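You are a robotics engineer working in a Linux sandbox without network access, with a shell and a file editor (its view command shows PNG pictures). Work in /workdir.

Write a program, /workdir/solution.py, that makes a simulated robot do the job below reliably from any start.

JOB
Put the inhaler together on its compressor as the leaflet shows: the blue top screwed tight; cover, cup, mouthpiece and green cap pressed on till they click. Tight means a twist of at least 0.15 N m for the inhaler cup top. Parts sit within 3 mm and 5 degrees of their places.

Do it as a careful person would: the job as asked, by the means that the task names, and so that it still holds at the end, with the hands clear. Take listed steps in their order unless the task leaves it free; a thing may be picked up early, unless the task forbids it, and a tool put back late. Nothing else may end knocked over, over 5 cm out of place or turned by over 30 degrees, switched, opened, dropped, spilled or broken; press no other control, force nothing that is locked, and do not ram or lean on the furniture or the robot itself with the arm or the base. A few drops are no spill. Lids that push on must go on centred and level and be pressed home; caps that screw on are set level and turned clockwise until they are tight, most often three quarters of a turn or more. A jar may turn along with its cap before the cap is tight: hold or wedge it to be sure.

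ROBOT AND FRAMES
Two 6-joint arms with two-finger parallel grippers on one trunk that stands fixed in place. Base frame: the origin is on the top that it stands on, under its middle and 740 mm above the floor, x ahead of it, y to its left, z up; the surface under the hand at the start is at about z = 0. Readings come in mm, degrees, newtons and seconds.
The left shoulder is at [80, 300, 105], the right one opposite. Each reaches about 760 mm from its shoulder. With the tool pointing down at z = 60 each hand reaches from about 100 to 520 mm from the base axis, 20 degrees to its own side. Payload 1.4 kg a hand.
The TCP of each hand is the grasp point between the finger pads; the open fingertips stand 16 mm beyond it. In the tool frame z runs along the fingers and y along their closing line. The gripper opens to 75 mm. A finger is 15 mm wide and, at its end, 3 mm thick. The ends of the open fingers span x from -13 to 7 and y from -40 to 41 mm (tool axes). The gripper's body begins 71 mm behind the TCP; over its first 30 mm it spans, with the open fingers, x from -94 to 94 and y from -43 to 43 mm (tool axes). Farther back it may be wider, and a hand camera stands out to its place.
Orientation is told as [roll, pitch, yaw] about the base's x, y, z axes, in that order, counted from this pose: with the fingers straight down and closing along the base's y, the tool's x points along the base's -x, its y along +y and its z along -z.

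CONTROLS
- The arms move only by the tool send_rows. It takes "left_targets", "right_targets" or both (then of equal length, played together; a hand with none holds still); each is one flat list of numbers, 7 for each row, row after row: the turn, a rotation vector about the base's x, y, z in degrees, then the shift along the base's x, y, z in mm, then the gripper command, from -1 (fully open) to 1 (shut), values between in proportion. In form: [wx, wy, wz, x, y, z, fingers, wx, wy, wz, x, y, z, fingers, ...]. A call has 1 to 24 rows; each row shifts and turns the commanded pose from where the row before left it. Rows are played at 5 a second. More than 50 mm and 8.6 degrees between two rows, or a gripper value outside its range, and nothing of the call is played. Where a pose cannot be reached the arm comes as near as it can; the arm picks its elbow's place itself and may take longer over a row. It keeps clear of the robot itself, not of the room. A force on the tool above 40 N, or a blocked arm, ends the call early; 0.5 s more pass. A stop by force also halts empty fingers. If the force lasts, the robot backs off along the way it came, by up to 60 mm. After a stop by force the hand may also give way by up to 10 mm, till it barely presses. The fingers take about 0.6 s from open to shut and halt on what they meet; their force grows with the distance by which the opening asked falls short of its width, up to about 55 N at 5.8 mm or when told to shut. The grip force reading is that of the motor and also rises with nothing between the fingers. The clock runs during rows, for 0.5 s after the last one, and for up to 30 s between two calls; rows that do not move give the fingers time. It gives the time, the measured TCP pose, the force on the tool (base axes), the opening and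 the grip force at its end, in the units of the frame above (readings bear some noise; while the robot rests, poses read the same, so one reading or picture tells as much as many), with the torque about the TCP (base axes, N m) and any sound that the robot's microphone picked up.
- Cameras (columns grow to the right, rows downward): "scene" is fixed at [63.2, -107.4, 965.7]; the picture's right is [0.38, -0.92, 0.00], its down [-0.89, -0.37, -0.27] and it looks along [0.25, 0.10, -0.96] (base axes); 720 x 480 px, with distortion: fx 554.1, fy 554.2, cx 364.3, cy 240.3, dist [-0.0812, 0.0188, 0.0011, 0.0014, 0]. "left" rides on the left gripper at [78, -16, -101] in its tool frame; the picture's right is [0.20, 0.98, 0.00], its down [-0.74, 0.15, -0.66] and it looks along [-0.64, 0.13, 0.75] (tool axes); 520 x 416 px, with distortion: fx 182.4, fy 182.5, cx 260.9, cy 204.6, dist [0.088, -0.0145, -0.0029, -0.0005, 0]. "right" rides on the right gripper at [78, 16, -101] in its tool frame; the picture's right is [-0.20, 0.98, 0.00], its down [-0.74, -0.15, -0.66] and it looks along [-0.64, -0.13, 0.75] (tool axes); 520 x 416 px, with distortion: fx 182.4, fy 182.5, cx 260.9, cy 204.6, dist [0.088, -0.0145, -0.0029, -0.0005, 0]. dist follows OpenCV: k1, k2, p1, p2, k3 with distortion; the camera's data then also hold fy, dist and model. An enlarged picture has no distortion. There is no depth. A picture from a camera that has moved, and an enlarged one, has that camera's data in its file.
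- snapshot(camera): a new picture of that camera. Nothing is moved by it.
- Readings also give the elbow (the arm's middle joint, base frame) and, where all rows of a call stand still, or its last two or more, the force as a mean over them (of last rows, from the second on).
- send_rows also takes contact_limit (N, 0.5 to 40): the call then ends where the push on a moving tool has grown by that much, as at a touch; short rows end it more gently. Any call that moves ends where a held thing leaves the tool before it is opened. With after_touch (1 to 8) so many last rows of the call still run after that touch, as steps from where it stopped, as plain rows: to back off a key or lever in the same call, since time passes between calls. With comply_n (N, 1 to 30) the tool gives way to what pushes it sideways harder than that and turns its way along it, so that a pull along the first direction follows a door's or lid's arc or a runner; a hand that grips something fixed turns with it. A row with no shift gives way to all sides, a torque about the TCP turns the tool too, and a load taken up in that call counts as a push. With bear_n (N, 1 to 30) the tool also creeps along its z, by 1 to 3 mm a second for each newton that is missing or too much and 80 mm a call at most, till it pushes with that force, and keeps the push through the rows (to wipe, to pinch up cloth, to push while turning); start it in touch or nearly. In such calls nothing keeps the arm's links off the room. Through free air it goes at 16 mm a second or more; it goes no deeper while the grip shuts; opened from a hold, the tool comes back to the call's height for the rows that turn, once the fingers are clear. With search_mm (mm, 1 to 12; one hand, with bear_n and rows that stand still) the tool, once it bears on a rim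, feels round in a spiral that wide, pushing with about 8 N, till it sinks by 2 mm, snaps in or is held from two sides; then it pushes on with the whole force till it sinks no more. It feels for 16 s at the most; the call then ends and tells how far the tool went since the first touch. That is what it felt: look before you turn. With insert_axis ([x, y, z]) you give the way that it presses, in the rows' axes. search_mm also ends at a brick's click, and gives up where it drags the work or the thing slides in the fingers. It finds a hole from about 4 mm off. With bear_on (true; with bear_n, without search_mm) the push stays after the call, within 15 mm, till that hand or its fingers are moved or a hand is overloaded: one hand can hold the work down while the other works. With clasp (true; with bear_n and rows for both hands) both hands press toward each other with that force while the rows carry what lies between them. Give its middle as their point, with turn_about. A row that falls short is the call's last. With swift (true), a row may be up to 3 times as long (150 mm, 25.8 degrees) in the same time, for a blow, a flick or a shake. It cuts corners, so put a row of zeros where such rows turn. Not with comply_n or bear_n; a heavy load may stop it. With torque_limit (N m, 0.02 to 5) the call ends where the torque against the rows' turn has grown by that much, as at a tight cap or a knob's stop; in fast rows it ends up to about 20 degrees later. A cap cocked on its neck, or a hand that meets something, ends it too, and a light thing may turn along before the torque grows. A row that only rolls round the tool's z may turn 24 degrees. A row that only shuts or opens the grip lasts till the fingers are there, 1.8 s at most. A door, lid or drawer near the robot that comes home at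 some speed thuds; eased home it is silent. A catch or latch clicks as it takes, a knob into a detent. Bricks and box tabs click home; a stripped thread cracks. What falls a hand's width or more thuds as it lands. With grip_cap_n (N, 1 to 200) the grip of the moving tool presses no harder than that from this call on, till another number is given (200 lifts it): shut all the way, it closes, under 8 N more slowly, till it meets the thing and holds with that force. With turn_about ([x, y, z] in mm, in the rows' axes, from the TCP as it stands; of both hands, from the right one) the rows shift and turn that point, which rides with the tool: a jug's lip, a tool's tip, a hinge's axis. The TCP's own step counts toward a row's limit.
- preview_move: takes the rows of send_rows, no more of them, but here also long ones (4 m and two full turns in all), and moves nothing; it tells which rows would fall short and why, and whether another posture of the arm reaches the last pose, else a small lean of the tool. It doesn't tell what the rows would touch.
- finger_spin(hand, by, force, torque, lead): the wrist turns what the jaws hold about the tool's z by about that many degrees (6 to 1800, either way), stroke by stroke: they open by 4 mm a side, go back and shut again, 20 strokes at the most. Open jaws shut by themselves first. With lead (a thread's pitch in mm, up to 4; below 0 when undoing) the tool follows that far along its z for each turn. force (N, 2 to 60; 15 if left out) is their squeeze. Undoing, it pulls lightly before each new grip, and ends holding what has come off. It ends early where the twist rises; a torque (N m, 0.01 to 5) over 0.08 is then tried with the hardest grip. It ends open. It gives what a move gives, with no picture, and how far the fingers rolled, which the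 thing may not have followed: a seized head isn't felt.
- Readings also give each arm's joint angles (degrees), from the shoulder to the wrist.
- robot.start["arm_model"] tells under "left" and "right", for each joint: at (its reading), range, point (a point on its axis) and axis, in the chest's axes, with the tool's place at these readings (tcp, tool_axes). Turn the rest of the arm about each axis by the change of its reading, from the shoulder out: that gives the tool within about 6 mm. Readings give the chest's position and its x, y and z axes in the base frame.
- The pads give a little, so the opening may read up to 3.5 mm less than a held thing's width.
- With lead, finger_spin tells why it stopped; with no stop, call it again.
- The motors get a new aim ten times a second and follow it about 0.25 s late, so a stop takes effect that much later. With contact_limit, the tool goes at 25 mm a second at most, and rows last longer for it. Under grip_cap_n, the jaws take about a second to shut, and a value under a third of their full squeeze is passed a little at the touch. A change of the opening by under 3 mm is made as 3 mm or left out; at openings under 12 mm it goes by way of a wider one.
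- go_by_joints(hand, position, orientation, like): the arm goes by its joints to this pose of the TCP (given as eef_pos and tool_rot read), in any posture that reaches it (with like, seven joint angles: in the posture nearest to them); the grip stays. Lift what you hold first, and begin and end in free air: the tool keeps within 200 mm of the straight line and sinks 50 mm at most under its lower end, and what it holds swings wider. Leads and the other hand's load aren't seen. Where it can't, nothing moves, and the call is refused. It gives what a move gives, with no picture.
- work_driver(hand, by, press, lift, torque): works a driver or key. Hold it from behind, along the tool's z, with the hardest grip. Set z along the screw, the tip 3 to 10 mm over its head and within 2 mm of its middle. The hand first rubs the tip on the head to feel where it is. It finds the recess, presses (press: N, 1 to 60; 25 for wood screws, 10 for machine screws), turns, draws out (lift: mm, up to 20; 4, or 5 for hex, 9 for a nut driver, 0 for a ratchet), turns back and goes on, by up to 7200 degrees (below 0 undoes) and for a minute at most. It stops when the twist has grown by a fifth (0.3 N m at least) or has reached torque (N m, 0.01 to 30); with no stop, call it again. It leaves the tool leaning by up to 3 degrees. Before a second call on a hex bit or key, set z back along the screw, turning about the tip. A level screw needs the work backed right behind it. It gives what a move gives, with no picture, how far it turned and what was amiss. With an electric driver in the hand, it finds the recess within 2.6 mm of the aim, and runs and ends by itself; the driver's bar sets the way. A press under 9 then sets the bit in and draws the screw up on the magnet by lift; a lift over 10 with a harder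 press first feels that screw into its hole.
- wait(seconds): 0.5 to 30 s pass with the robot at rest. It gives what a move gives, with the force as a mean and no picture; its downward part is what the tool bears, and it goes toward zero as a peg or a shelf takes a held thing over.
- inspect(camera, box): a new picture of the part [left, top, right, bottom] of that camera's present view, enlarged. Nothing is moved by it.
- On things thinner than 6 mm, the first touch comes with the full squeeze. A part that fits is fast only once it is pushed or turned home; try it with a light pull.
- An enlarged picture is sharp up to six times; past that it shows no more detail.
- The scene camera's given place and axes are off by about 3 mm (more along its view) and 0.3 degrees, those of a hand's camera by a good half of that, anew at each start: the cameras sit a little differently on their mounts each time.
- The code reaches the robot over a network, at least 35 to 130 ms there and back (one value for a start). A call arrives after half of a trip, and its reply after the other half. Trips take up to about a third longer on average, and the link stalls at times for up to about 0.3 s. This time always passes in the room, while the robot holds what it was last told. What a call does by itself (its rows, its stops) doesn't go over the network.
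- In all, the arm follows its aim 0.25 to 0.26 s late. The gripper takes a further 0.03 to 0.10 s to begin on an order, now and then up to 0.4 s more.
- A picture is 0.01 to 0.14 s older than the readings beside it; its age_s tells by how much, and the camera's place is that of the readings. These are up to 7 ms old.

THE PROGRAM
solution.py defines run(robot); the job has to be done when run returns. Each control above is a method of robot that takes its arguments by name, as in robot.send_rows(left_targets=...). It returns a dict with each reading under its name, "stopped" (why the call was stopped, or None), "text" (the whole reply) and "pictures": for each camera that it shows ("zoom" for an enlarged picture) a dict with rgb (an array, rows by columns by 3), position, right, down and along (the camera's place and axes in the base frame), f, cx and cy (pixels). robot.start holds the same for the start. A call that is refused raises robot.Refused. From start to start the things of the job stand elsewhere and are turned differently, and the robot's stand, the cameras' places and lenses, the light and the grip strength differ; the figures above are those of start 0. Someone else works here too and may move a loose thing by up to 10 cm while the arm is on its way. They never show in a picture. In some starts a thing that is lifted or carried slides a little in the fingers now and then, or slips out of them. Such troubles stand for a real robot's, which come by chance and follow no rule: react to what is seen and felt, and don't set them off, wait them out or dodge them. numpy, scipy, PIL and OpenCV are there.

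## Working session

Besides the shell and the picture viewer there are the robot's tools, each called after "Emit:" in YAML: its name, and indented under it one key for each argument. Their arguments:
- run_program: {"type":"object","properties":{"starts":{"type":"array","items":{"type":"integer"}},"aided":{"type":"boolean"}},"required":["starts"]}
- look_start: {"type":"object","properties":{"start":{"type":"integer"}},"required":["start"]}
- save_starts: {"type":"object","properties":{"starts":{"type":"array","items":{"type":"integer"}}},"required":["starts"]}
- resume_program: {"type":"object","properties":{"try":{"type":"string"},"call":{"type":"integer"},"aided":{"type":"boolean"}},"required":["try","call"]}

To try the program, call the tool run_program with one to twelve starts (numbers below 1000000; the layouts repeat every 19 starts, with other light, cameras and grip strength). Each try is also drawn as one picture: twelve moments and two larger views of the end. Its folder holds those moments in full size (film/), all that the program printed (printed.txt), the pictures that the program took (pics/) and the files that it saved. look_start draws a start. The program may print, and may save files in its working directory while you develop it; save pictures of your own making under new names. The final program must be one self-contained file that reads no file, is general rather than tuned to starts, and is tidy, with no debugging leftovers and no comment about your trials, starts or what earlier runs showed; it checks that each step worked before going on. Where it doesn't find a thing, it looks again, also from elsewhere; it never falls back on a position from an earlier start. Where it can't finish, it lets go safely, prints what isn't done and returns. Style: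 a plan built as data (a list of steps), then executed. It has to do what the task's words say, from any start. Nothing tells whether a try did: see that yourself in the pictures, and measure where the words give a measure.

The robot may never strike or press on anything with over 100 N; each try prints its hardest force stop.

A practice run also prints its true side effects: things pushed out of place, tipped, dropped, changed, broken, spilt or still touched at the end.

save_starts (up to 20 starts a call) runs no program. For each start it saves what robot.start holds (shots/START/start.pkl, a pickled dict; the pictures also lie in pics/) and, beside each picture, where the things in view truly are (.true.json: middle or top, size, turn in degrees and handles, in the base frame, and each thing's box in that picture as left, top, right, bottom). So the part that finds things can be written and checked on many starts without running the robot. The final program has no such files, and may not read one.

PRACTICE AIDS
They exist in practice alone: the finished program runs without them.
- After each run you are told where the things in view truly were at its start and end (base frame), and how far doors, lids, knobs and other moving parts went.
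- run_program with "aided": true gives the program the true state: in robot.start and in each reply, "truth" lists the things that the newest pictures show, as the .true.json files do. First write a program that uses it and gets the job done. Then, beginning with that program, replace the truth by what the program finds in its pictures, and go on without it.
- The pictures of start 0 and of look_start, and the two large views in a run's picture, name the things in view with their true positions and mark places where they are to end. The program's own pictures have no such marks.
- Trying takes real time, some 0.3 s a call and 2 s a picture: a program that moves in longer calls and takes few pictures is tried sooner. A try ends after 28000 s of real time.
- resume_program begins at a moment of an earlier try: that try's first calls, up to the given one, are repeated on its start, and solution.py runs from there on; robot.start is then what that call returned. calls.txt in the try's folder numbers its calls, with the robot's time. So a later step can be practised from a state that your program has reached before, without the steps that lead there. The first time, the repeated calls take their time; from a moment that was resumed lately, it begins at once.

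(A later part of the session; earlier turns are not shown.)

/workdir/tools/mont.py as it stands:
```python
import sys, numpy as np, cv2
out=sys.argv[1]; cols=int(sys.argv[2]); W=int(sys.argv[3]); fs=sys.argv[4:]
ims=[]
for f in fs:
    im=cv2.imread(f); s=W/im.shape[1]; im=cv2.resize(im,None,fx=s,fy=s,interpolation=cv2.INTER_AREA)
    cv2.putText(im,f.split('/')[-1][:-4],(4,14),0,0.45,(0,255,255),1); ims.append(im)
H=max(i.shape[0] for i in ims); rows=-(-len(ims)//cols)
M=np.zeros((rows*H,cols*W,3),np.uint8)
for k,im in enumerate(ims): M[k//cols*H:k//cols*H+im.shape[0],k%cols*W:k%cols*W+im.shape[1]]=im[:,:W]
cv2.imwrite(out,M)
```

Emit:
run_program:
  starts: [22,38,26,29,30,31]
  aided: true

```text
start 22: the program ran to its end; ended at 1095 s after 616 calls; force stops 0; side effects: none; picture: runs/022_start22/film.png
truly, at the start (base frame, mm): inhaler compressor middle [339.0, -90.0, 49.0], turned -90.0 degrees; felt air filter middle [226.0, 105.0, 19.0], turned -16.0 degrees; mist jet cone middle [437.0, -48.0, 31.0], turned 152.0 degrees; air filter cover middle [225.0, -162.0, 21.0], turned -70.0 degrees; inhaler medicine cup middle [216.0, -48.0, 27.0], turned -64.0 degrees; inhaler cup top middle [437.0, -353.0, 29.0], turned 173.0 degrees; inhaler mouthpiece middle [442.0, -280.0, 20.0], turned 113.0 degrees; air valve cap middle [116.0, 164.0, 7.0], turned 158.0 degrees; blue work board middle [339.0, -90.0, 11.0], turned -90.0 degrees; inhaler leaflet middle [602.0, -31.0, 133.0], turned -88.0 degrees
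truly, at the end (base frame, mm): inhaler compressor middle [332.0, -93.0, 49.0], turned -94.0 degrees; mist jet cone middle [329.0, -133.0, 115.0], turned 177.0 degrees; air filter cover middle [336.0, -47.0, 89.0], turned -57.0 degrees; inhaler medicine cup middle [329.0, -133.0, 100.0], turned 160.0 degrees; inhaler cup top middle [329.0, -133.0, 136.0], turned -135.0 degrees; inhaler mouthpiece middle [311.0, -132.0, 164.0], turned -94.0 degrees; air valve cap middle [329.0, -133.0, 185.0], turned 19.0 degrees; blue work board middle [339.0, -90.0, 11.0], turned -90.0 degrees
truly, parts that move: left sliding door slides from 0 (shut) to 519 (open) mm: 519 at the start, 519 to 519 on the way, 519 at the end
The inhaler is put together.

start 38: the program ran to its end; ended at 955 s after 558 calls; force stops 0; side effects: none; picture: runs/022_start38/film.png
truly, at the start (base frame, mm): inhaler compressor middle [418.0, -25.0, 49.0], turned 89.0 degrees; felt air filter middle [185.0, 12.0, 9.0], turned -91.0 degrees; mist jet cone middle [352.0, 183.0, 31.0], turned -60.0 degrees; air filter cover middle [290.0, 127.0, 21.0], turned 45.0 degrees; inhaler medicine cup middle [286.0, -98.0, 27.0], turned -12.0 degrees; inhaler cup top middle [369.0, -220.0, 29.0], turned -138.0 degrees; inhaler mouthpiece middle [371.0, -152.0, 31.0], turned -94.0 degrees; air valve cap middle [265.0, 263.0, 15.0], turned 148.0 degrees; blue work board middle [335.0, 11.0, 11.0], turned -94.0 degrees; inhaler leaflet middle [614.0, -44.0, 133.0], turned -88.0 degrees
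truly, at the end (base frame, mm): inhaler compressor middle [418.0, -24.0, 49.0], turned 90.0 degrees; mist jet cone middle [418.0, 16.0, 115.0], turned -16.0 degrees; air filter cover middle [417.0, -70.0, 89.0], turned -16.0 degrees; inhaler medicine cup middle [418.0, 16.0, 100.0], turned -177.0 degrees; inhaler cup top middle [418.0, 16.0, 136.0], turned -78.0 degrees; inhaler mouthpiece middle [437.0, 16.0, 164.0], turned 89.0 degrees; air valve cap middle [418.0, 16.0, 185.0], turned 160.0 degrees
truly, parts that move: left sliding door slides from 0 (shut) to 519 (open) mm: 519 at the start, 519 to 519 on the way, 519 at the end
The inhaler is put together.

start 26: the program ran to its end; ended at 1184 s after 599 calls; force stops 0; side effects: none; picture: runs/022_start26/film.png
truly, at the start (base frame, mm): inhaler compressor middle [380.0, 41.0, 49.0], turned -86.0 degrees; felt air filter middle [126.0, 238.0, 9.0], turned -92.0 degrees; mist jet cone middle [306.0, 225.0, 31.0], turned 118.0 degrees; air filter cover middle [148.0, 170.0, 20.0], turned 169.0 degrees; inhaler medicine cup middle [196.0, -18.0, 27.0], turned 59.0 degrees; inhaler cup top middle [408.0, -240.0, 29.0], turned -66.0 degrees; inhaler mouthpiece middle [316.0, -135.0, 20.0], turned 53.0 degrees; air valve cap middle [157.0, 352.0, 7.0], turned 135.0 degrees; inhaler leaflet middle [561.0, 40.0, 133.0], turned -90.0 degrees; blue work board middle [289.0, 10.0, 11.0], turned -90.0 degrees
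truly, at the end (base frame, mm): inhaler compressor middle [380.0, 42.0, 49.0], turned -86.0 degrees; mist jet cone middle [382.0, 3.0, 115.0], turned 135.0 degrees; air filter cover middle [377.0, 88.0, 89.0], turned 22.0 degrees; inhaler medicine cup middle [382.0, 2.0, 100.0], turned 156.0 degrees; inhaler cup top middle [382.0, 2.0, 136.0], turned -39.0 degrees; inhaler mouthpiece middle [364.0, 1.0, 164.0], turned -87.0 degrees; air valve cap middle [382.0, 2.0, 185.0], turned -146.0 degrees
truly, parts that move: left sliding door slides from 0 (shut) to 519 (open) mm: 519 at the start, 519 to 519 on the way, 519 at the end
The inhaler is put together.

start 29: the program ran to its end; ended at 1146 s after 635 calls; force stops 0; side effects: none; picture: runs/022_start29/film.png
truly, at the start (base frame, mm): inhaler compressor middle [354.0, 21.0, 49.0], turned -54.0 degrees; felt air filter middle [220.0, 244.0, 19.0], turned 64.0 degrees; mist jet cone middle [463.0, 163.0, 31.0], turned -58.0 degrees; air filter cover middle [442.0, 253.0, 21.0], turned -2.0 degrees; inhaler medicine cup middle [241.0, -220.0, 27.0], turned -49.0 degrees; inhaler cup top middle [391.0, -235.0, 29.0], turned 20.0 degrees; inhaler mouthpiece middle [375.0, -160.0, 20.0], turned 109.0 degrees; air valve cap middle [240.0, 370.0, 7.0], turned 75.0 degrees; blue work board middle [339.0, 10.0, 11.0], turned -90.0 degrees; inhaler leaflet middle [617.0, 58.0, 133.0], turned -91.0 degrees
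truly, at the end (base frame, mm): inhaler compressor middle [353.0, 21.0, 49.0], turned -54.0 degrees; mist jet cone middle [376.0, -11.0, 115.0], turned 159.0 degrees; air filter cover middle [327.0, 59.0, 89.0], turned 168.0 degrees; inhaler medicine cup middle [377.0, -11.0, 100.0], turned -13.0 degrees; inhaler cup top middle [377.0, -11.0, 136.0], turned 54.0 degrees; inhaler mouthpiece middle [361.0, -22.0, 164.0], turned -55.0 degrees; air valve cap middle [377.0, -11.0, 185.0], turned 37.0 degrees
truly, parts that move: left sliding door slides from 0 (shut) to 519 (open) mm: 519 at the start, 519 to 519 on the way, 519 at the end
The inhaler is put together.

start 30: the program ran to its end; ended at 1053 s after 585 calls; force stops 0; side effects: none; picture: runs/022_start30/film.png
truly, at the start (base frame, mm): inhaler compressor middle [348.0, 175.0, 49.0], turned 83.0 degrees; felt air filter middle [208.0, 11.0, 19.0], turned -2.0 degrees; mist jet cone middle [406.0, 307.0, 31.0], turned 106.0 degrees; air filter cover middle [459.0, 340.0, 21.0], turned -66.0 degrees; inhaler medicine cup middle [262.0, -15.0, 27.0], turned 14.0 degrees; inhaler cup top middle [424.0, -209.0, 21.0], turned -44.0 degrees; inhaler mouthpiece middle [364.0, -89.0, 20.0], turned -22.0 degrees; air valve cap middle [251.0, 373.0, 15.0], turned 35.0 degrees; blue work board middle [339.0, 110.0, 11.0], turned -90.0 degrees; inhaler leaflet middle [616.0, -21.0, 133.0], turned -90.0 degrees
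truly, at the end (base frame, mm): inhaler compressor middle [349.0, 175.0, 49.0], turned 83.0 degrees; mist jet cone middle [354.0, 215.0, 115.0], turned 114.0 degrees; air filter cover middle [343.0, 130.0, 89.0], turned -103.0 degrees; inhaler medicine cup middle [354.0, 215.0, 100.0], turned 137.0 degrees; inhaler cup top middle [354.0, 215.0, 136.0], turned -7.0 degrees; inhaler mouthpiece middle [366.0, 202.0, 164.0], turned 43.0 degrees; air valve cap middle [252.0, 373.0, 15.0], turned 35.0 degrees
truly, parts that move: left sliding door slides from 0 (shut) to 519 (open) mm: 519 at the start, 519 to 519 on the way, 519 at the end
Stopped: the mouthpiece could not be fitted.
Not fitted: mouthpiece, cap

start 31: the program ran to its end; ended at 993 s after 407 calls; force stops 0; side effects: none; picture: runs/022_start31/film.png
truly, at the start (base frame, mm): inhaler compressor middle [397.0, -21.0, 49.0], turned 84.0 degrees; felt air filter middle [174.0, 116.0, 9.0], turned 92.0 degrees; mist jet cone middle [362.0, 125.0, 31.0], turned 47.0 degrees; air filter cover middle [263.0, 172.0, 21.0], turned 176.0 degrees; inhaler medicine cup middle [244.0, 95.0, 27.0], turned -170.0 degrees; inhaler cup top middle [335.0, -232.0, 29.0], turned -36.0 degrees; inhaler mouthpiece middle [427.0, -171.0, 20.0], turned -130.0 degrees; air valve cap middle [216.0, 283.0, 12.0], turned 136.0 degrees; blue work board middle [339.0, 10.0, 11.0], turned -90.0 degrees; inhaler leaflet middle [612.0, -60.0, 133.0], turned -89.0 degrees
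truly, at the end (base frame, mm): inhaler compressor middle [397.0, -21.0, 49.0], turned 84.0 degrees; felt air filter middle [174.0, 116.0, 9.0], turned 92.0 degrees; mist jet cone middle [362.0, 125.0, 31.0], turned 47.0 degrees; air filter cover middle [263.0, 172.0, 21.0], turned 176.0 degrees; inhaler medicine cup middle [244.0, 95.0, 27.0], turned -170.0 degrees; inhaler cup top middle [335.0, -232.0, 29.0], turned -36.0 degrees; inhaler mouthpiece middle [427.0, -171.0, 20.0], turned -130.0 degrees; air valve cap middle [216.0, 283.0, 12.0], turned 136.0 degrees
Stopped: the filter could not be fitted.
Not fitted: filter, cover, cup, cone, top, mouthpiece, cap
```

```bash
cd /workdir/runs && for s in 22 38 26 29 30 31; do echo "== $s"; grep -E "SETB|DONE|>>" 022_start$s/log.txt | cut -c1-140; done
```

```text
== 22
[ 119.0] DONE filter real 139
[ 173.3]    >> send_rows None snap
[ 178.7] DONE cover real 211
[ 255.6] SETBACK out of the left arm's reach
[ 262.9] SETBACK the left arm fell short t: 262.1 | left_eef_pos: [339.8, -117.8, 130.7] | left_tool_rot: [2.5, -31.0, -3.3] | left_contact_
[ 262.9] SETBACK out of the left arm's reach
[ 267.4] SETBACK the left arm fell short t: 266.6 | left_eef_pos: [337.5, -118.0, 130.6] | left_tool_rot: [2.9, -30.9, -3.7] | left_contact_
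[ 267.4] SETBACK out of the left arm's reach
[ 287.6]    >> send_rows stopped in row 9 (left hand): the held thing left the tool; the commanded pose is now the measured one None
[ 288.3] SETBACK the left arm stopped: stopped in row 9 (left hand): the held thing left the tool
[ 298.5] SETBACK the left arm fell short t: 297.8 | left_eef_pos: [322.2, -116.8, 99.9] | left_tool_rot: [5.3, -24.9, -5.5] | left_contact_f
[ 298.5] SETBACK the cup isn't in the hand
[ 300.4] SETBACK out of the left arm's reach
[ 380.0]    >> send_rows None snap
[ 385.5] DONE cup real 494
[ 454.9] DONE cone real 575
[ 743.9]    >> send_rows stopped in row 6 (right hand): the torque grew by the amount asked; the commanded pose is now the measured one None
[ 744.7] SETBACK the right arm stopped: stopped in row 6 (right hand): the torque grew by the amount asked
[ 759.4] SETBACK the compressor isn't where it was
[ 762.9] SETBACK out of the right arm's reach
[ 796.6] SETBACK the right arm fell short t: 795.9 | left_eef_pos: [161.2, 476.3, 154.2] | left_tool_rot: [0.4, -11.0, 60.3] | left_contact_
[ 824.1]    >> send_rows stopped in row 4 (right hand): the torque grew by the amount asked; the commanded pose is now the measured one None
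[ 825.0] SETBACK the right arm stopped: stopped in row 4 (right hand): the torque grew by the amount asked
[ 837.4]    >> send_rows stopped in row 3 (right hand): the torque grew by the amount asked; the commanded pose is now the measured one None
[ 838.1] SETBACK the right arm stopped: stopped in row 3 (right hand): the torque grew by the amount asked
[ 850.5]    >> send_rows stopped in row 6 (right hand): the torque grew by the amount asked; the commanded pose is now the measured one None
[ 851.2] SETBACK the right arm stopped: stopped in row 6 (right hand): the torque grew by the amount asked
[ 861.3] DONE top real 1122
[1013.4]    >> send_rows None snap
[1018.9] DONE mouthpiece real 1329
[1083.0]    >> send_rows None snap
[1088.5] DONE cap real 1412
== 38
[ 183.5] DONE filter real 216
[ 247.0]    >> send_rows None snap
[ 252.5] DONE cover real 299
[ 358.9]    >> send_rows None snap
[ 364.5] DONE cup real 451
[ 430.8] DONE cone real 524
[ 697.5]    >> send_rows stopped in row 17 (left hand): the torque grew by the amount asked; the commanded pose is now the measured one None
[ 698.3] SETBACK the left arm stopped: stopped in row 17 (left hand): the torque grew by the amount asked
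[ 710.5] DONE top real 946
[ 863.5]    >> send_rows None snap
[ 869.0] DONE mouthpiece real 1201
[ 937.6]    >> send_rows None snap
[ 943.2] DONE cap real 1309
== 26
[  80.6] DONE filter real 104
[ 161.2]    >> send_rows None snap
[ 166.7] DONE cover real 212
[ 258.9]    >> send_rows None snap
[ 264.5] DONE cup real 334
[ 322.9] DONE cone real 411
[ 351.3] SETBACK the top isn't in the hand
[ 625.2]    >> send_rows stopped in row 21 (right hand): the torque grew by the amount asked; the commanded pose is now the measured one Non
[ 626.0] SETBACK the right arm stopped: stopped in row 21 (right hand): the torque grew by the amount asked
[ 640.8]    >> send_rows stopped in row 3 (right hand): the torque grew by the amount asked; the commanded pose is now the measured one None
[ 641.5] SETBACK the right arm stopped: stopped in row 3 (right hand): the torque grew by the amount asked
[ 663.4]    >> send_rows stopped in row 3 (right hand): the torque grew by the amount asked; the commanded pose is now the measured one None
[ 664.2] SETBACK the right arm stopped: stopped in row 3 (right hand): the torque grew by the amount asked
[ 675.6]    >> send_rows stopped in row 3 (right hand): the torque grew by the amount asked; the commanded pose is now the measured one None
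[ 676.4] SETBACK the right arm stopped: stopped in row 3 (right hand): the torque grew by the amount asked
[ 686.1] DONE top real 920
[ 736.4] SETBACK the right arm fell short t: 735.6 | left_eef_pos: [128.8, 488.8, 150.7] | left_tool_rot: [-0.1, -10.1, 70.2] | left_contact
[ 746.5] SETBACK the right arm fell short t: 745.7 | left_eef_pos: [128.3, 488.9, 150.8] | left_tool_rot: [-0.1, -10.1, 70.3] | left_contact
[ 756.8] SETBACK the right arm fell short t: 756.0 | left_eef_pos: [128.5, 489.0, 151.0] | left_tool_rot: [-0.1, -10.1, 70.3] | left_contact
[ 798.1] SETBACK the right arm fell short t: 797.2 | left_eef_pos: [128.2, 489.1, 151.5] | left_tool_rot: [-0.1, -10.2, 70.3] | left_contact
[ 820.8] SETBACK the right arm fell short t: 820.0 | left_eef_pos: [128.2, 489.2, 151.6] | left_tool_rot: [-0.1, -10.2, 70.3] | left_contact
[ 831.1] SETBACK the right arm fell short t: 830.3 | left_eef_pos: [128.1, 489.4, 151.6] | left_tool_rot: [-0.1, -10.2, 70.4] | left_contact
[ 841.1] SETBACK the right arm fell short t: 840.3 | left_eef_pos: [128.5, 489.7, 151.9] | left_tool_rot: [-0.1, -10.3, 70.4] | left_contact
[ 881.3]    >> send_rows stopped in row 17 (right hand): the held thing left the tool; the commanded pose is now the measured one None
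[ 882.0] SETBACK the right arm stopped: stopped in row 17 (right hand): the held thing left the tool
[ 919.4] SETBACK the right arm fell short t: 918.6 | left_eef_pos: [128.6, 490.5, 152.9] | left_tool_rot: [-0.1, -10.5, 70.4] | left_contact
[ 920.6] SETBACK the mouthpiece isn't in the hand
[ 922.1] SETBACK out of the right arm's reach
[1032.8]    >> send_rows None snap
[1038.5] DONE mouthpiece real 1445
[1168.9]    >> send_rows None snap
[1174.5] DONE cap real 1612
== 29
[ 110.3] DONE filter real 132
[ 204.0]    >> send_rows None snap
[ 209.7] DONE cover real 240
[ 341.2]    >> send_rows None snap
[ 347.0] DONE cup real 409
[ 460.2] DONE cone real 519
[ 738.8]    >> send_rows stopped in row 18 (left hand): the torque grew by the amount asked; the commanded pose is now the measured one None
[ 739.6] SETBACK the left arm stopped: stopped in row 18 (left hand): the torque grew by the amount asked
[ 755.4]    >> send_rows stopped in row 7 (left hand): the torque grew by the amount asked; the commanded pose is now the measured one None
[ 756.3] SETBACK the left arm stopped: stopped in row 7 (left hand): the torque grew by the amount asked
[ 767.1] DONE top real 977
[ 996.0]    >> send_rows None snap
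[1001.7] DONE mouthpiece real 1292
[1130.6]    >> send_rows None snap
[1136.3] DONE cap real 1453
== 30
[  91.6] DONE filter real 104
[ 143.4]    >> send_rows None snap
[ 149.0] DONE cover real 174
[ 234.3]    >> send_rows None snap
[ 240.1] DONE cup real 282
[ 291.9] DONE cone real 333
[ 555.1]    >> send_rows stopped in row 17 (left hand): the torque grew by the amount asked; the commanded pose is now the measured one None
[ 555.9] SETBACK the left arm stopped: stopped in row 17 (left hand): the torque grew by the amount asked
[ 583.6]    >> send_rows stopped in row 6 (left hand): the torque grew by the amount asked; the commanded pose is now the measured one None
[ 584.4] SETBACK the left arm stopped: stopped in row 6 (left hand): the torque grew by the amount asked
[ 594.7] DONE top real 770
[ 862.6]    >> send_rows None snap
[ 868.3] SETBACK the mouthpiece isn't home
[ 913.9] SETBACK the mouthpiece isn't home
[ 972.7]    >> send_rows stopped in row 8 (right hand): the held thing left the tool; the commanded pose is now the measured one None
[ 973.5] SETBACK the right arm stopped: stopped in row 8 (right hand): the held thing left the tool
[1021.6] SETBACK no way to take hold of the mouthpiece on its seat
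[1028.6] SETBACK no way to take hold of the mouthpiece on its seat
[1031.9] SETBACK no way to take hold of the mouthpiece on its seat
[1035.4] SETBACK no way to take hold of the mouthpiece on its seat
[1038.9] SETBACK no way to take hold of the mouthpiece on its seat
[1042.1] SETBACK the mouthpiece could not be fitted
== 31
[ 105.7] SETBACK the filter keeps eluding the hand
[ 229.7] SETBACK the filter keeps eluding the hand
[ 354.0] SETBACK the filter keeps eluding the hand
[ 478.5] SETBACK the filter keeps eluding the hand
[ 602.6] SETBACK the filter keeps eluding the hand
[ 727.2] SETBACK the filter keeps eluding the hand
[ 852.0] SETBACK the filter keeps eluding the hand
[ 975.9] SETBACK the filter keeps eluding the hand
[ 979.0] SETBACK the filter could not be fitted
```

```bash
cd /workdir/runs && grep -v -E "wide|close|above" 022_start31/log.txt | cut -c1-200 | head -70
```

```text
[  12.2] compressor [397.1 -22.4  -0. ] 84.3 ov001 compressor true [397.0, -21.0, 49.0] yaw 84.0 tilt 0 z [8.0, 89.0]
[  12.2]  recognise cone 0.76 [362.  123.1  30.8] tilt 0 dir -164 1.3s ov002 cone true [362.0, 125.0, 31.0] yaw 47.0 tilt 0 z [8.0, 54.0]
[  12.2]  recognise cap 0.80 [216.6 280.9   9.4] tilt 24 dir 91 0.8s ov003 cap true [216.0, 283.0, 12.0] yaw 136.0 tilt 23 z [-2.0, 26.0]
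[  12.2]  recognise top 0.67 [ 335.6 -232.7   29.2] tilt 0 dir 89 1.8s ov004 top true [335.0, -232.0, 29.0] yaw -36.0 tilt 0 z [8.0, 50.0]
[  12.2]  recognise filter 0.79 [174.3 113.    9.1] tilt 90 dir 2 0.8s ov005 filter true [174.0, 116.0, 9.0] yaw 92.0 tilt 90 z [-2.0, 20.0]
[  12.2]  recognise mouthpiece 0.24 [269.7 169.8  22.4] tilt 90 dir 133 3.8s ov006 mouthpiece true [427.0, -171.0, 20.0] yaw -130.0 tilt 90 z [2.0, 38.0]
[  12.2]  recognise mouthpiece 0.27 [15.1 -0.9 14.4] tilt 90 dir 91 3.8s ov007 mouthpiece true [427.0, -171.0, 20.0] yaw -130.0 tilt 90 z [2.0, 38.0]
[  12.2]  recognise mouthpiece 0.81 [ 439.2 -158.1   22.2] tilt 90 dir 140 3.4s ov008 mouthpiece true [427.0, -171.0, 20.0] yaw -130.0 tilt 90 z [2.0, 38.0]
[  12.2]  recognise cover 0.35 [ 80.1 212.2  18.5] tilt 90 dir 180 0.9s ov009 cover true [263.0, 172.0, 21.0] yaw 176.0 tilt 0 z [8.0, 34.0]
[  12.2]  recognise cover 0.32 [  39.6 -217.4   18.4] tilt 90 dir -1 1.1s ov010 cover true [263.0, 172.0, 21.0] yaw 176.0 tilt 0 z [8.0, 34.0]
[  12.2]  recognise cover 0.81 [263.  169.6  20.7] tilt 0 dir 142 1.1s ov011 cover true [263.0, 172.0, 21.0] yaw 176.0 tilt 0 z [8.0, 34.0]
[  12.2]  recognise cup 0.72 [244.3  92.9  26.6] tilt 90 dir 180 1.0s ov012 cup true [244.0, 95.0, 27.0] yaw -170.0 tilt 90 z [8.0, 46.0]
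[  12.2] plan filter left final w 18.6 alpha 70 h 23 q [ 89 -10 144  46 110 -89] [ 59  14 121 -21 125  15] 2.5s
[  40.4]  recognise filter 0.50 [176.7 131.5   9.4] tilt 90 dir 3 0.3s ov014 filter true [174.0, 116.0, 9.0] yaw 92.0 tilt 90 z [-2.0, 20.0]
[  40.4] plan filter left final w 18.6 alpha 70 h 23 q [ 85 -15 148  47 114 -94] [ 52  12 126 -26 110   3] 1.1s
[  44.9]  recognise filter 0.34 [176.3 132.3   9.4] tilt 89 dir -177 0.9s ov016 filter true [174.0, 116.0, 9.0] yaw 92.0 tilt 90 z [-2.0, 20.0]
[  59.4]  recognise filter 0.78 [174.3 113.    9.1] tilt 90 dir -178 0.9s ov017 filter true [174.0, 116.0, 9.0] yaw 92.0 tilt 90 z [-2.0, 20.0]
[  59.4] plan filter left final w 18.6 alpha 70 h 23 q [ 86 -10 145  46 114 -93] [ 52  12 126 -26 110   4] 1.2s
[  75.2]  recognise filter 0.40 [176.4 130.2   9.1] tilt 90 dir -177 0.4s ov019 filter true [174.0, 116.0, 9.0] yaw 92.0 tilt 90 z [-2.0, 20.0]
[  89.8]  recognise filter 0.79 [174.3 113.    9.1] tilt 90 dir -178 1.0s ov020 filter true [174.0, 116.0, 9.0] yaw 92.0 tilt 90 z [-2.0, 20.0]
[  89.8] plan filter left final w 18.6 alpha 70 h 23 q [ 87 -10 144  46 115 -93] [ 52  12 126 -26 110   4] 1.6s
[ 105.7]  recognise filter 0.42 [176.5 130.3   8.8] tilt 90 dir 3 0.2s ov022 filter true [174.0, 116.0, 9.0] yaw 92.0 tilt 90 z [-2.0, 20.0]
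[ 105.7] SETBACK the filter keeps eluding the hand
[ 105.7] filter: the filter keeps eluding the hand; trying again
[ 122.8]  recognise filter 0.79 [174.3 113.    9.2] tilt 90 dir 2 0.5s ov023 filter true [174.0, 116.0, 9.0] yaw 92.0 tilt 90 z [-2.0, 20.0]
[ 122.8] plan filter left final w 18.6 alpha 70 h 23 q [ 87 -10 144  46 115 -93] [ 52  12 126 -25 110   4] 1.6s
[ 138.7]  recognise filter 0.42 [176.5 130.3   8.8] tilt 90 dir 3 0.3s ov025 filter true [174.0, 116.0, 9.0] yaw 92.0 tilt 90 z [-2.0, 20.0]
[ 153.1]  recognise filter 0.78 [174.3 113.    9.2] tilt 90 dir -178 0.5s ov026 filter true [174.0, 116.0, 9.0] yaw 92.0 tilt 90 z [-2.0, 20.0]
[ 153.1] plan filter left final w 18.6 alpha 70 h 23 q [ 87 -10 144  47 115 -93] [ 52  12 126 -25 110   4] 1.2s
[ 168.9]  recognise filter 0.43 [176.6 130.3   8.8] tilt 90 dir 3 0.5s ov028 filter true [174.0, 116.0, 9.0] yaw 92.0 tilt 90 z [-2.0, 20.0]
[ 183.4]  recognise filter 0.78 [174.3 113.    9.2] tilt 90 dir -178 0.8s ov029 filter true [174.0, 116.0, 9.0] yaw 92.0 tilt 90 z [-2.0, 20.0]
[ 183.4] plan filter left final w 18.6 alpha 70 h 23 q [ 87 -10 144  47 115 -93] [ 52  12 126 -25 110   4] 1.3s
[ 199.2]  recognise filter 0.42 [176.6 130.4   8.7] tilt 90 dir -177 0.6s ov031 filter true [174.0, 116.0, 9.0] yaw 92.0 tilt 90 z [-2.0, 20.0]
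[ 213.8]  recognise filter 0.78 [174.3 113.    9.1] tilt 90 dir 2 0.6s ov032 filter true [174.0, 116.0, 9.0] yaw 92.0 tilt 90 z [-2.0, 20.0]
[ 213.8] plan filter left final w 18.6 alpha 70 h 23 q [ 87 -10 144  47 115 -93] [ 52  12 126 -25 110   4] 1.4s
[ 229.7]  recognise filter 0.43 [176.6 130.3   8.8] tilt 90 dir -177 0.4s ov034 filter true [174.0, 116.0, 9.0] yaw 92.0 tilt 90 z [-2.0, 20.0]
[ 229.7] SETBACK the filter keeps eluding the hand
[ 229.7] filter: the filter keeps eluding the hand; trying again
[ 246.8]  recognise filter 0.79 [174.3 113.1   9.2] tilt 90 dir 2 1.0s ov035 filter true [174.0, 116.0, 9.0] yaw 92.0 tilt 90 z [-2.0, 20.0]
[ 246.8] plan filter left final w 18.6 alpha 70 h 23 q [ 87 -10 144  47 115 -93] [ 52  12 126 -25 110   4] 1.3s
[ 262.7]  recognise filter 0.42 [176.6 130.4   8.7] tilt 90 dir 3 0.7s ov037 filter true [174.0, 116.0, 9.0] yaw 92.0 tilt 90 z [-2.0, 20.0]
[ 277.5]  recognise filter 0.79 [174.3 113.    9.2] tilt 90 dir -178 1.0s ov038 filter true [174.0, 116.0, 9.0] yaw 92.0 tilt 90 z [-2.0, 20.0]
[ 277.5] plan filter left final w 18.6 alpha 70 h 23 q [ 87 -10 144  47 115 -93] [ 62  21 110  -6 146  25] 2.8s
[ 293.4]  recognise filter 0.42 [176.6 130.1   8.9] tilt 90 dir 3 0.3s ov040 filter true [174.0, 116.0, 9.0] yaw 92.0 tilt 90 z [-2.0, 20.0]
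[ 307.9]  recognise filter 0.79 [174.3 113.    9.1] tilt 90 dir -178 1.0s ov041 filter true [174.0, 116.0, 9.0] yaw 92.0 tilt 90 z [-2.0, 20.0]
[ 307.9] plan filter left final w 18.6 alpha 70 h 23 q [ 87 -10 144  47 115 -93] [ 52  12 126 -25 110   4] 1.2s
[ 323.7]  recognise filter 0.44 [176.6 130.3   8.8] tilt 90 dir -177 0.3s ov043 filter true [174.0, 116.0, 9.0] yaw 92.0 tilt 90 z [-2.0, 20.0]
[ 338.2]  recognise filter 0.79 [174.3 113.    9.1] tilt 90 dir -178 0.9s ov044 filter true [174.0, 116.0, 9.0] yaw 92.0 tilt 90 z [-2.0, 20.0]
[ 338.2] plan filter left final w 18.6 alpha 70 h 23 q [ 87 -10 144  47 115 -93] [ 52  12 126 -25 110   4] 1.2s
[ 354.0]  recognise filter 0.41 [176.7 130.4   8.8] tilt 90 dir -177 0.4s ov046 filter true [174.0, 116.0, 9.0] yaw 92.0 tilt 90 z [-2.0, 20.0]
[ 354.0] SETBACK the filter keeps eluding the hand
[ 354.0] filter: the filter keeps eluding the hand; trying again
[ 371.1]  recognise filter 0.79 [174.3 113.    9.1] tilt 90 dir 2 0.7s ov047 filter true [174.0, 116.0, 9.0] yaw 92.0 tilt 90 z [-2.0, 20.0]
[ 371.1] plan filter left final w 18.6 alpha 70 h 23 q [ 87 -10 144  47 115 -93] [ 52  12 126 -25 110   4] 1.5s
[ 387.1]  recognise filter 0.43 [176.6 130.3   8.7] tilt 90 dir -177 0.3s ov049 filter true [174.0, 116.0, 9.0] yaw 92.0 tilt 90 z [-2.0, 20.0]
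[ 401.6]  recognise filter 0.78 [174.3 113.    9.2] tilt 90 dir -178 0.7s ov050 filter true [174.0, 116.0, 9.0] yaw 92.0 tilt 90 z [-2.0, 20.0]
[ 401.6] plan filter left final w 18.6 alpha 70 h 23 q [ 87 -10 144  47 115 -93] [ 62  20 110  -6 146  25] 1.4s
[ 417.5]  recognise filter 0.44 [176.7 130.3   8.8] tilt 90 dir -177 0.6s ov052 filter true [174.0, 116.0, 9.0] yaw 92.0 tilt 90 z [-2.0, 20.0]
[ 432.3]  recognise filter 0.80 [174.3 113.1   9.1] tilt 90 dir -178 0.8s ov053 filter true [174.0, 116.0, 9.0] yaw 92.0 tilt 90 z [-2.0, 20.0]
[ 432.3] plan filter left final w 18.6 alpha 70 h 23 q [ 87 -10 144  47 115 -93] [ 52  11 126 -25 111   4] 1.3s
[ 448.1]  recognise filter 0.43 [176.7 130.4   8.7] tilt 90 dir 3 0.4s ov055 filter true [174.0, 116.0, 9.0] yaw 92.0 tilt 90 z [-2.0, 20.0]
[ 462.6]  recognise filter 0.80 [174.3 113.    9.1] tilt 90 dir -178 0.6s ov056 filter true [174.0, 116.0, 9.0] yaw 92.0 tilt 90 z [-2.0, 20.0]
[ 462.6] plan filter left final w 18.6 alpha 70 h 23 q [ 87 -10 144  47 115 -93] [ 58  15 120 -19 130  12] 1.3s
[ 478.5]  recognise filter 0.42 [176.7 130.4   8.7] tilt 90 dir 3 0.3s ov058 filter true [174.0, 116.0, 9.0] yaw 92.0 tilt 90 z [-2.0, 20.0]
[ 478.5] SETBACK the filter keeps eluding the hand
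[ 478.5] filter: the filter keeps eluding the hand; trying again
[ 495.6]  recognise filter 0.79 [174.3 113.1   9.1] tilt 90 dir 2 0.6s ov059 filter true [174.0, 116.0, 9.0] yaw 92.0 tilt 90 z [-2.0, 20.0]
[ 495.6] plan filter left final w 18.6 alpha 70 h 23 q [ 87 -10 144  47 115 -93] [ 52  11 126 -25 111   4] 1.4s
[ 511.5]  recognise filter 0.43 [176.7 130.3   8.7] tilt 90 dir 3 0.6s ov061 filter true [174.0, 116.0, 9.0] yaw 92.0 tilt 90 z [-2.0, 20.0]
[ 526.1]  recognise filter 0.80 [174.3 113.1   9.1] tilt 90 dir 2 0.6s ov062 filter true [174.0, 116.0, 9.0] yaw 92.0 tilt 90 z [-2.0, 20.0]
```

```bash
cd /workdir/runs && grep -E "wide" 022_start31/log.txt | cut -c1-220 | head -5; cd 022_start31 && python ../../tools/mont.py /tmp/m.png 3 520 ov013.jpg ov014.jpg ov005.jpg ov015.jpg ov016.jpg ov018.jpg
```

```text
[  40.4]   wide l ok sup 0.76 n 52 [21.1  1.7  9. ] [ 1.4 -4.2 -2.1] err [ 0.5  0.  -0.  -0.8 -4.2  2.6 -5.6 -0.3 -0.6] ov013
[  44.9]   wide l ok sup 0.66 n 78 [ 0.8  0.6 -1.4] [ 0.2 -0.   0.4] err [ 0.6 -0.1 -0.1 -0.8 -4.2  2.3 -5.8  0.7 -0.1] ov015
[  75.2]   wide l ok sup 0.71 n 69 [ 0.  -0.6  2.1] [ 0.1 -0.2 -0.1] err [ 0.6 -0.1  0.  -1.1 -4.4  2.4 -5.4  1.2 -0.9] ov018
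[ 105.7]   wide l ok sup 0.69 n 70 [-0.2 -0.1  0.7] [-0. -0.  0.] err [ 0.6 -0.1  0.1 -1.1 -4.4  2.4 -5.2  1.3 -1.2] ov021
[ 138.7]   wide l ok sup 0.69 n 71 [-0.3  0.1  0.3] [0. 0. 0.] err [ 0.5 -0.1  0.1 -1.2 -4.4  2.4 -5.   1.2 -1.4] ov024
```

View /tmp/m.png

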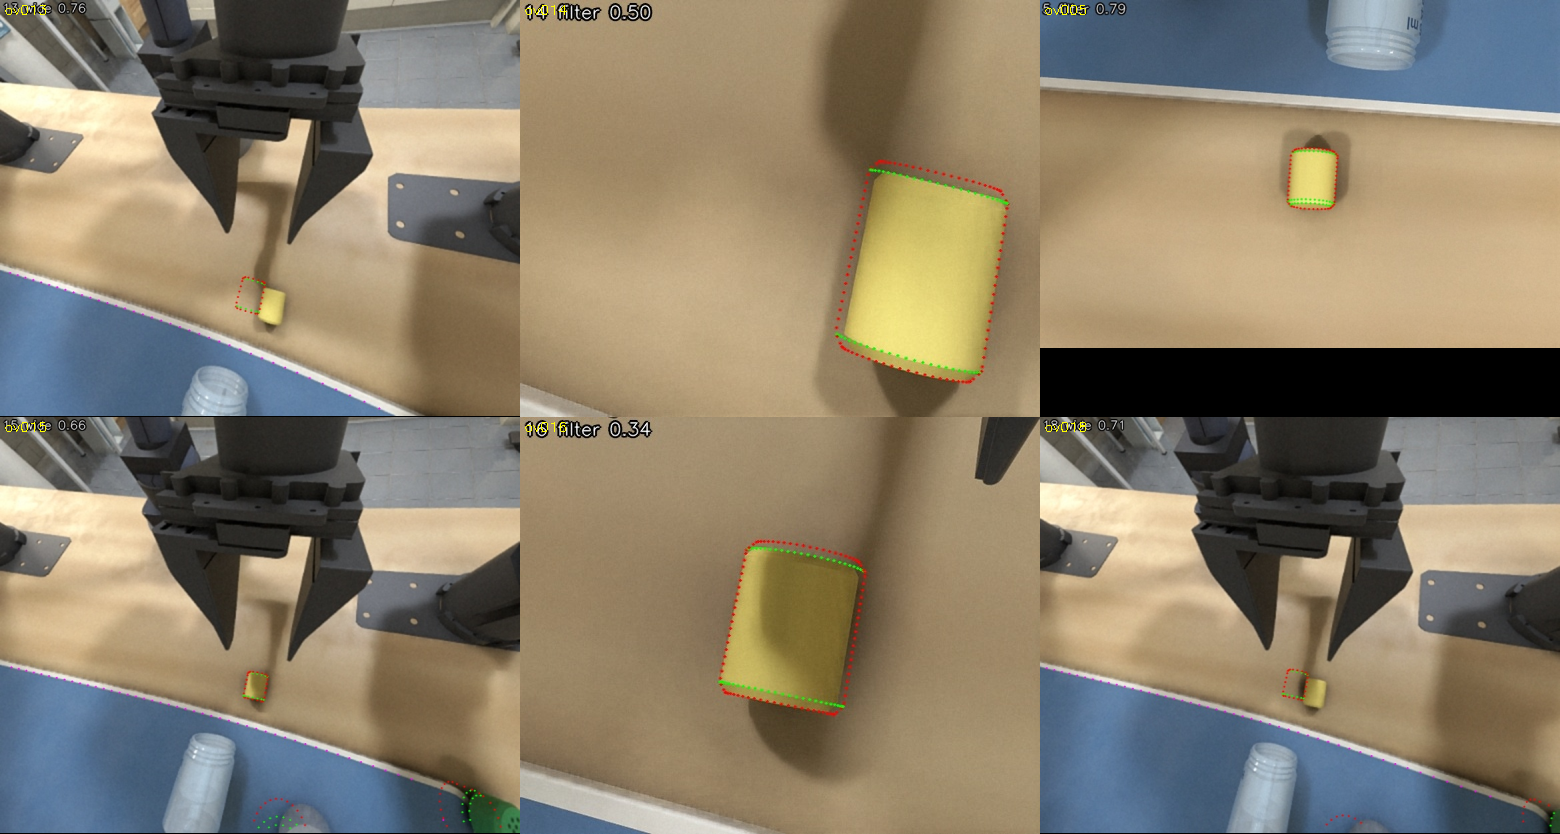

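```bash
cd /workdir && grep -n "^def \|^class " src/vision.py && sed -n '/^class Strips/,$p' src/vision.py
```

```text
6:def colour_features(rgb):
13:class View:
92:def edge_rows(points, tangents, outward, kind):
99:def line_rows(a, b, outward, kind, step):
105:def ring(radius, step):
111:class Shape:
141:class Lathe(Shape):
197:class Block(Shape):
227:class Print(Shape):
249:class Hull(Shape):
268:class Balls(Shape):
281:class Group(Shape):
311:def visible_edges(view, shape, T, others=()):
321:class Strips:
385:def likeness(features, colour):
391:def motions_of(shifts=(), turns=()):
399:def fit(items, motions, pivot, others=(), searches=2):
class Strips:
    """Edge strength along short lines across a shape's expected edges, and how a motion shifts those edges."""

    def __init__(self, view, shape, T, others, motions, pivot, reach):
        e = visible_edges(view, shape, T, others)
        self.uv = view.project(e[:, :3])
        tangent = view.project(e[:, :3] + 0.2 * e[:, 3:6]) - self.uv
        length = np.linalg.norm(tangent, axis=1)
        keep = length > 0.25 * np.median(length) if len(e) else np.zeros(0, bool)
        e, self.uv, tangent = e[keep], self.uv[keep], tangent[keep] / length[keep, None]
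        self.count = len(e)
        if not self.count:
            return
        points, kind = e[:, :3], e[:, 9]
        self.worth = np.where(kind == CREASE, 0.3, 1.0)
        normal = tangent[:, ::-1] * (1, -1)
        outward = np.sum((view.project(points + 0.2 * e[:, 6:9]) - self.uv) * normal, 1)
        self.normal = normal = normal * np.where(outward < 0, -1, 1)[:, None]
        moves = motions[:, None, :3] + np.cross(np.radians(motions[:, None, 3:]), points - pivot)
        self.slopes = np.sum((view.project(points + 0.01 * moves) - self.uv) * normal, -1).T * 100
        self.half = int(np.clip(reach * np.percentile(np.linalg.norm(self.slopes, axis=1), 90), 4, 70)) + 3
        across = np.arange(-self.half, self.half + 1)
        centre = self.uv[:, None] + normal[:, None] * across[:, None]
        a, b, c = (view.sample(centre + tangent[:, None] * t) for t in (-1.7, 0.0, 1.7))
        colours = (a + b + c) / 3
        slope = np.gradient(colours, axis=1) * (1.0, 0.8, 0.8)
        self.raw = np.linalg.norm(np.gradient(np.exp(colours @ TO_CHANNELS), axis=1), axis=-1)
        strength = np.maximum(np.linalg.norm(slope, axis=-1) - 0.7 * np.linalg.norm((c - a) * (1.0, 0.8, 0.8), axis=-1) / 3.4, 0)
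        wanted = np.select([kind == BRIGHTER_OUT, kind == DARKER_OUT], [1, -1], 0)[:, None]
        strength *= (wanted * slope[..., 0] >= 0) & np.all((centre > 1) & (centre < view.size - 2), -1)
        peak = np.zeros_like(strength, bool)
        peak[:, 1:-1] = (self.raw[:, 1:-1] >= self.raw[:, :-2]) & (self.raw[:, 1:-1] > self.raw[:, 2:])
        floor = np.where(kind == CREASE, 0.016, 0.03)[:, None]
        self.score = peak * strength ** 2 / (strength ** 2 + floor ** 2)
        if shape.colour is not None:
            own = np.median(colours[:, max(0, self.half - 8):self.half - 2, 1:], (0, 1)) - shape.colour[:2]
            alike = likeness(colours, shape.colour + np.r_[np.clip(own, -shape.colour[2:], shape.colour[2:]), 0, 0])
            inner, outer = np.roll(alike, 2, 1), np.roll(alike, -2, 1)
            self.score *= np.select([kind[:, None] == OUTLINE, kind[:, None] == CREASE],
                                    [(0.2 + 0.8 * inner) * (1 - 0.2 * outer), 0.1 + 0.6 * inner * outer], 1.0)

    def spread(self, width):
        out = self.score.copy()
        for k in range(1, int(2.5 * width) + 1):
            w = math.exp(-0.5 * (k / width) ** 2)
            np.maximum(out[:, k:], w * self.score[:, :-k], out=out[:, k:])
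            np.maximum(out[:, :-k], w * self.score[:, k:], out=out[:, :-k])
        out[:, 0] = out[:, -1] = 0
        return out

    def total(self, table, steps):
        at = np.clip(np.rint(steps @ self.slopes.T).astype(int) + self.half, 0, 2 * self.half)
        return table[np.arange(self.count), at].sum(1)

    def nearest(self, expected, width):
        """Offset and weight of the best edge near the expected offset of each strip."""
        across = np.arange(-self.half, self.half + 1)
        near = self.score * np.exp(-0.5 * ((across - expected[:, None]) / width) ** 2)
        k = np.clip(near.argmax(1), 1, 2 * self.half - 1)
        i = np.arange(self.count)
        a, b, c = self.raw[i, k - 1], self.raw[i, k], self.raw[i, k + 1]
        return across[k] + np.clip(0.5 * (c - a) / np.maximum(2 * b - a - c, 1e-6), -0.6, 0.6), near[i, k]


def likeness(features, colour):
    """How much pixels look like a colour (red-green, yellow-blue, spread of each)."""
    d = (features[..., 1:] - colour[:2]) / colour[2:]
    return 1 / (1 + np.sum(d * d, -1) ** 2)


def motions_of(shifts=(), turns=()):
    """The motions that a fit may use, each of its likely size: shifts in mm, turns in degrees."""
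    return np.array([np.r_[v, 0, 0, 0] for v in shifts] + [np.r_[0, 0, 0, v] for v in turns], float)


Fit = namedtuple("Fit", "move support count spread")


def fit(items, motions, pivot, others=(), searches=2):
    """The rigid move that lays shapes on their edges. items: (view, shape, pose, weight)."""
    rng = np.random.default_rng(0)
    x = np.zeros(len(motions))

    def move_of(x):
        m = x @ motions
        return shifted(turned(np.eye(4), m[3:], pivot), m[:3])

    def strips_at(x, reach):
        M = move_of(x)
        out = []
        for view, shape, T, weight in items:
            screens = list(others) + [(s, M @ P) for v, s, P, _ in items if v is view and s is not shape]
            out.append((Strips(view, shape, M @ T, screens, motions, apply(M, pivot), reach), weight))
        return [(s, w) for s, w in out if s.count]

    for search in range(searches):
        size = 0.4 ** search
        strips = strips_at(x, 2.5 * size)
        if not strips:
            break
        count = sum(s.count * w for s, w in strips)
        pool = np.vstack([np.zeros(len(x)), rng.normal(size=(1200, len(x))) * size])
        for narrow in (0.3, 0.2, 0.12, 0.07, 0.04, 0.02):
            scores = sum(w * s.total(s.spread(max(1.0, narrow * s.half * 0.45)), pool) for s, w in strips) / count
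            best = pool[np.argsort(0.004 * np.sum((pool + x) ** 2, 1) - scores)[:40]]
            a, b, c = best[rng.integers(0, 40, (3, 500))]
            pool = np.vstack([best, a + 0.5 * (b - c) + rng.normal(size=a.shape) * narrow * size * 0.4])
        x = x + best[0]
    normal_matrix, support, count = np.eye(len(x)), 0.0, 0
    for widths in ((2.5, 2.0, 1.5), (1.5, 1.2, 1.2)):
        strips = strips_at(x, 0.0)
        step = np.zeros(len(x))
        for width in widths:
            normal_matrix, pull, support, count = np.eye(len(x)), -x, 0.0, 0
            for s, w in strips:
                offset, weight = s.nearest(s.slopes @ step, width)
                support, count = support + w * weight @ s.worth, count + w * s.worth.sum()
                weight = weight * w * 0.25
                normal_matrix = normal_matrix + s.slopes.T @ (s.slopes * weight[:, None])
                pull = pull + s.slopes.T @ (offset * weight)
            step = np.linalg.solve(normal_matrix, pull)
        x = x + step
    return Fit(move_of(x), support / max(count, 1), count, motions.T @ np.linalg.solve(normal_matrix, motions))
```

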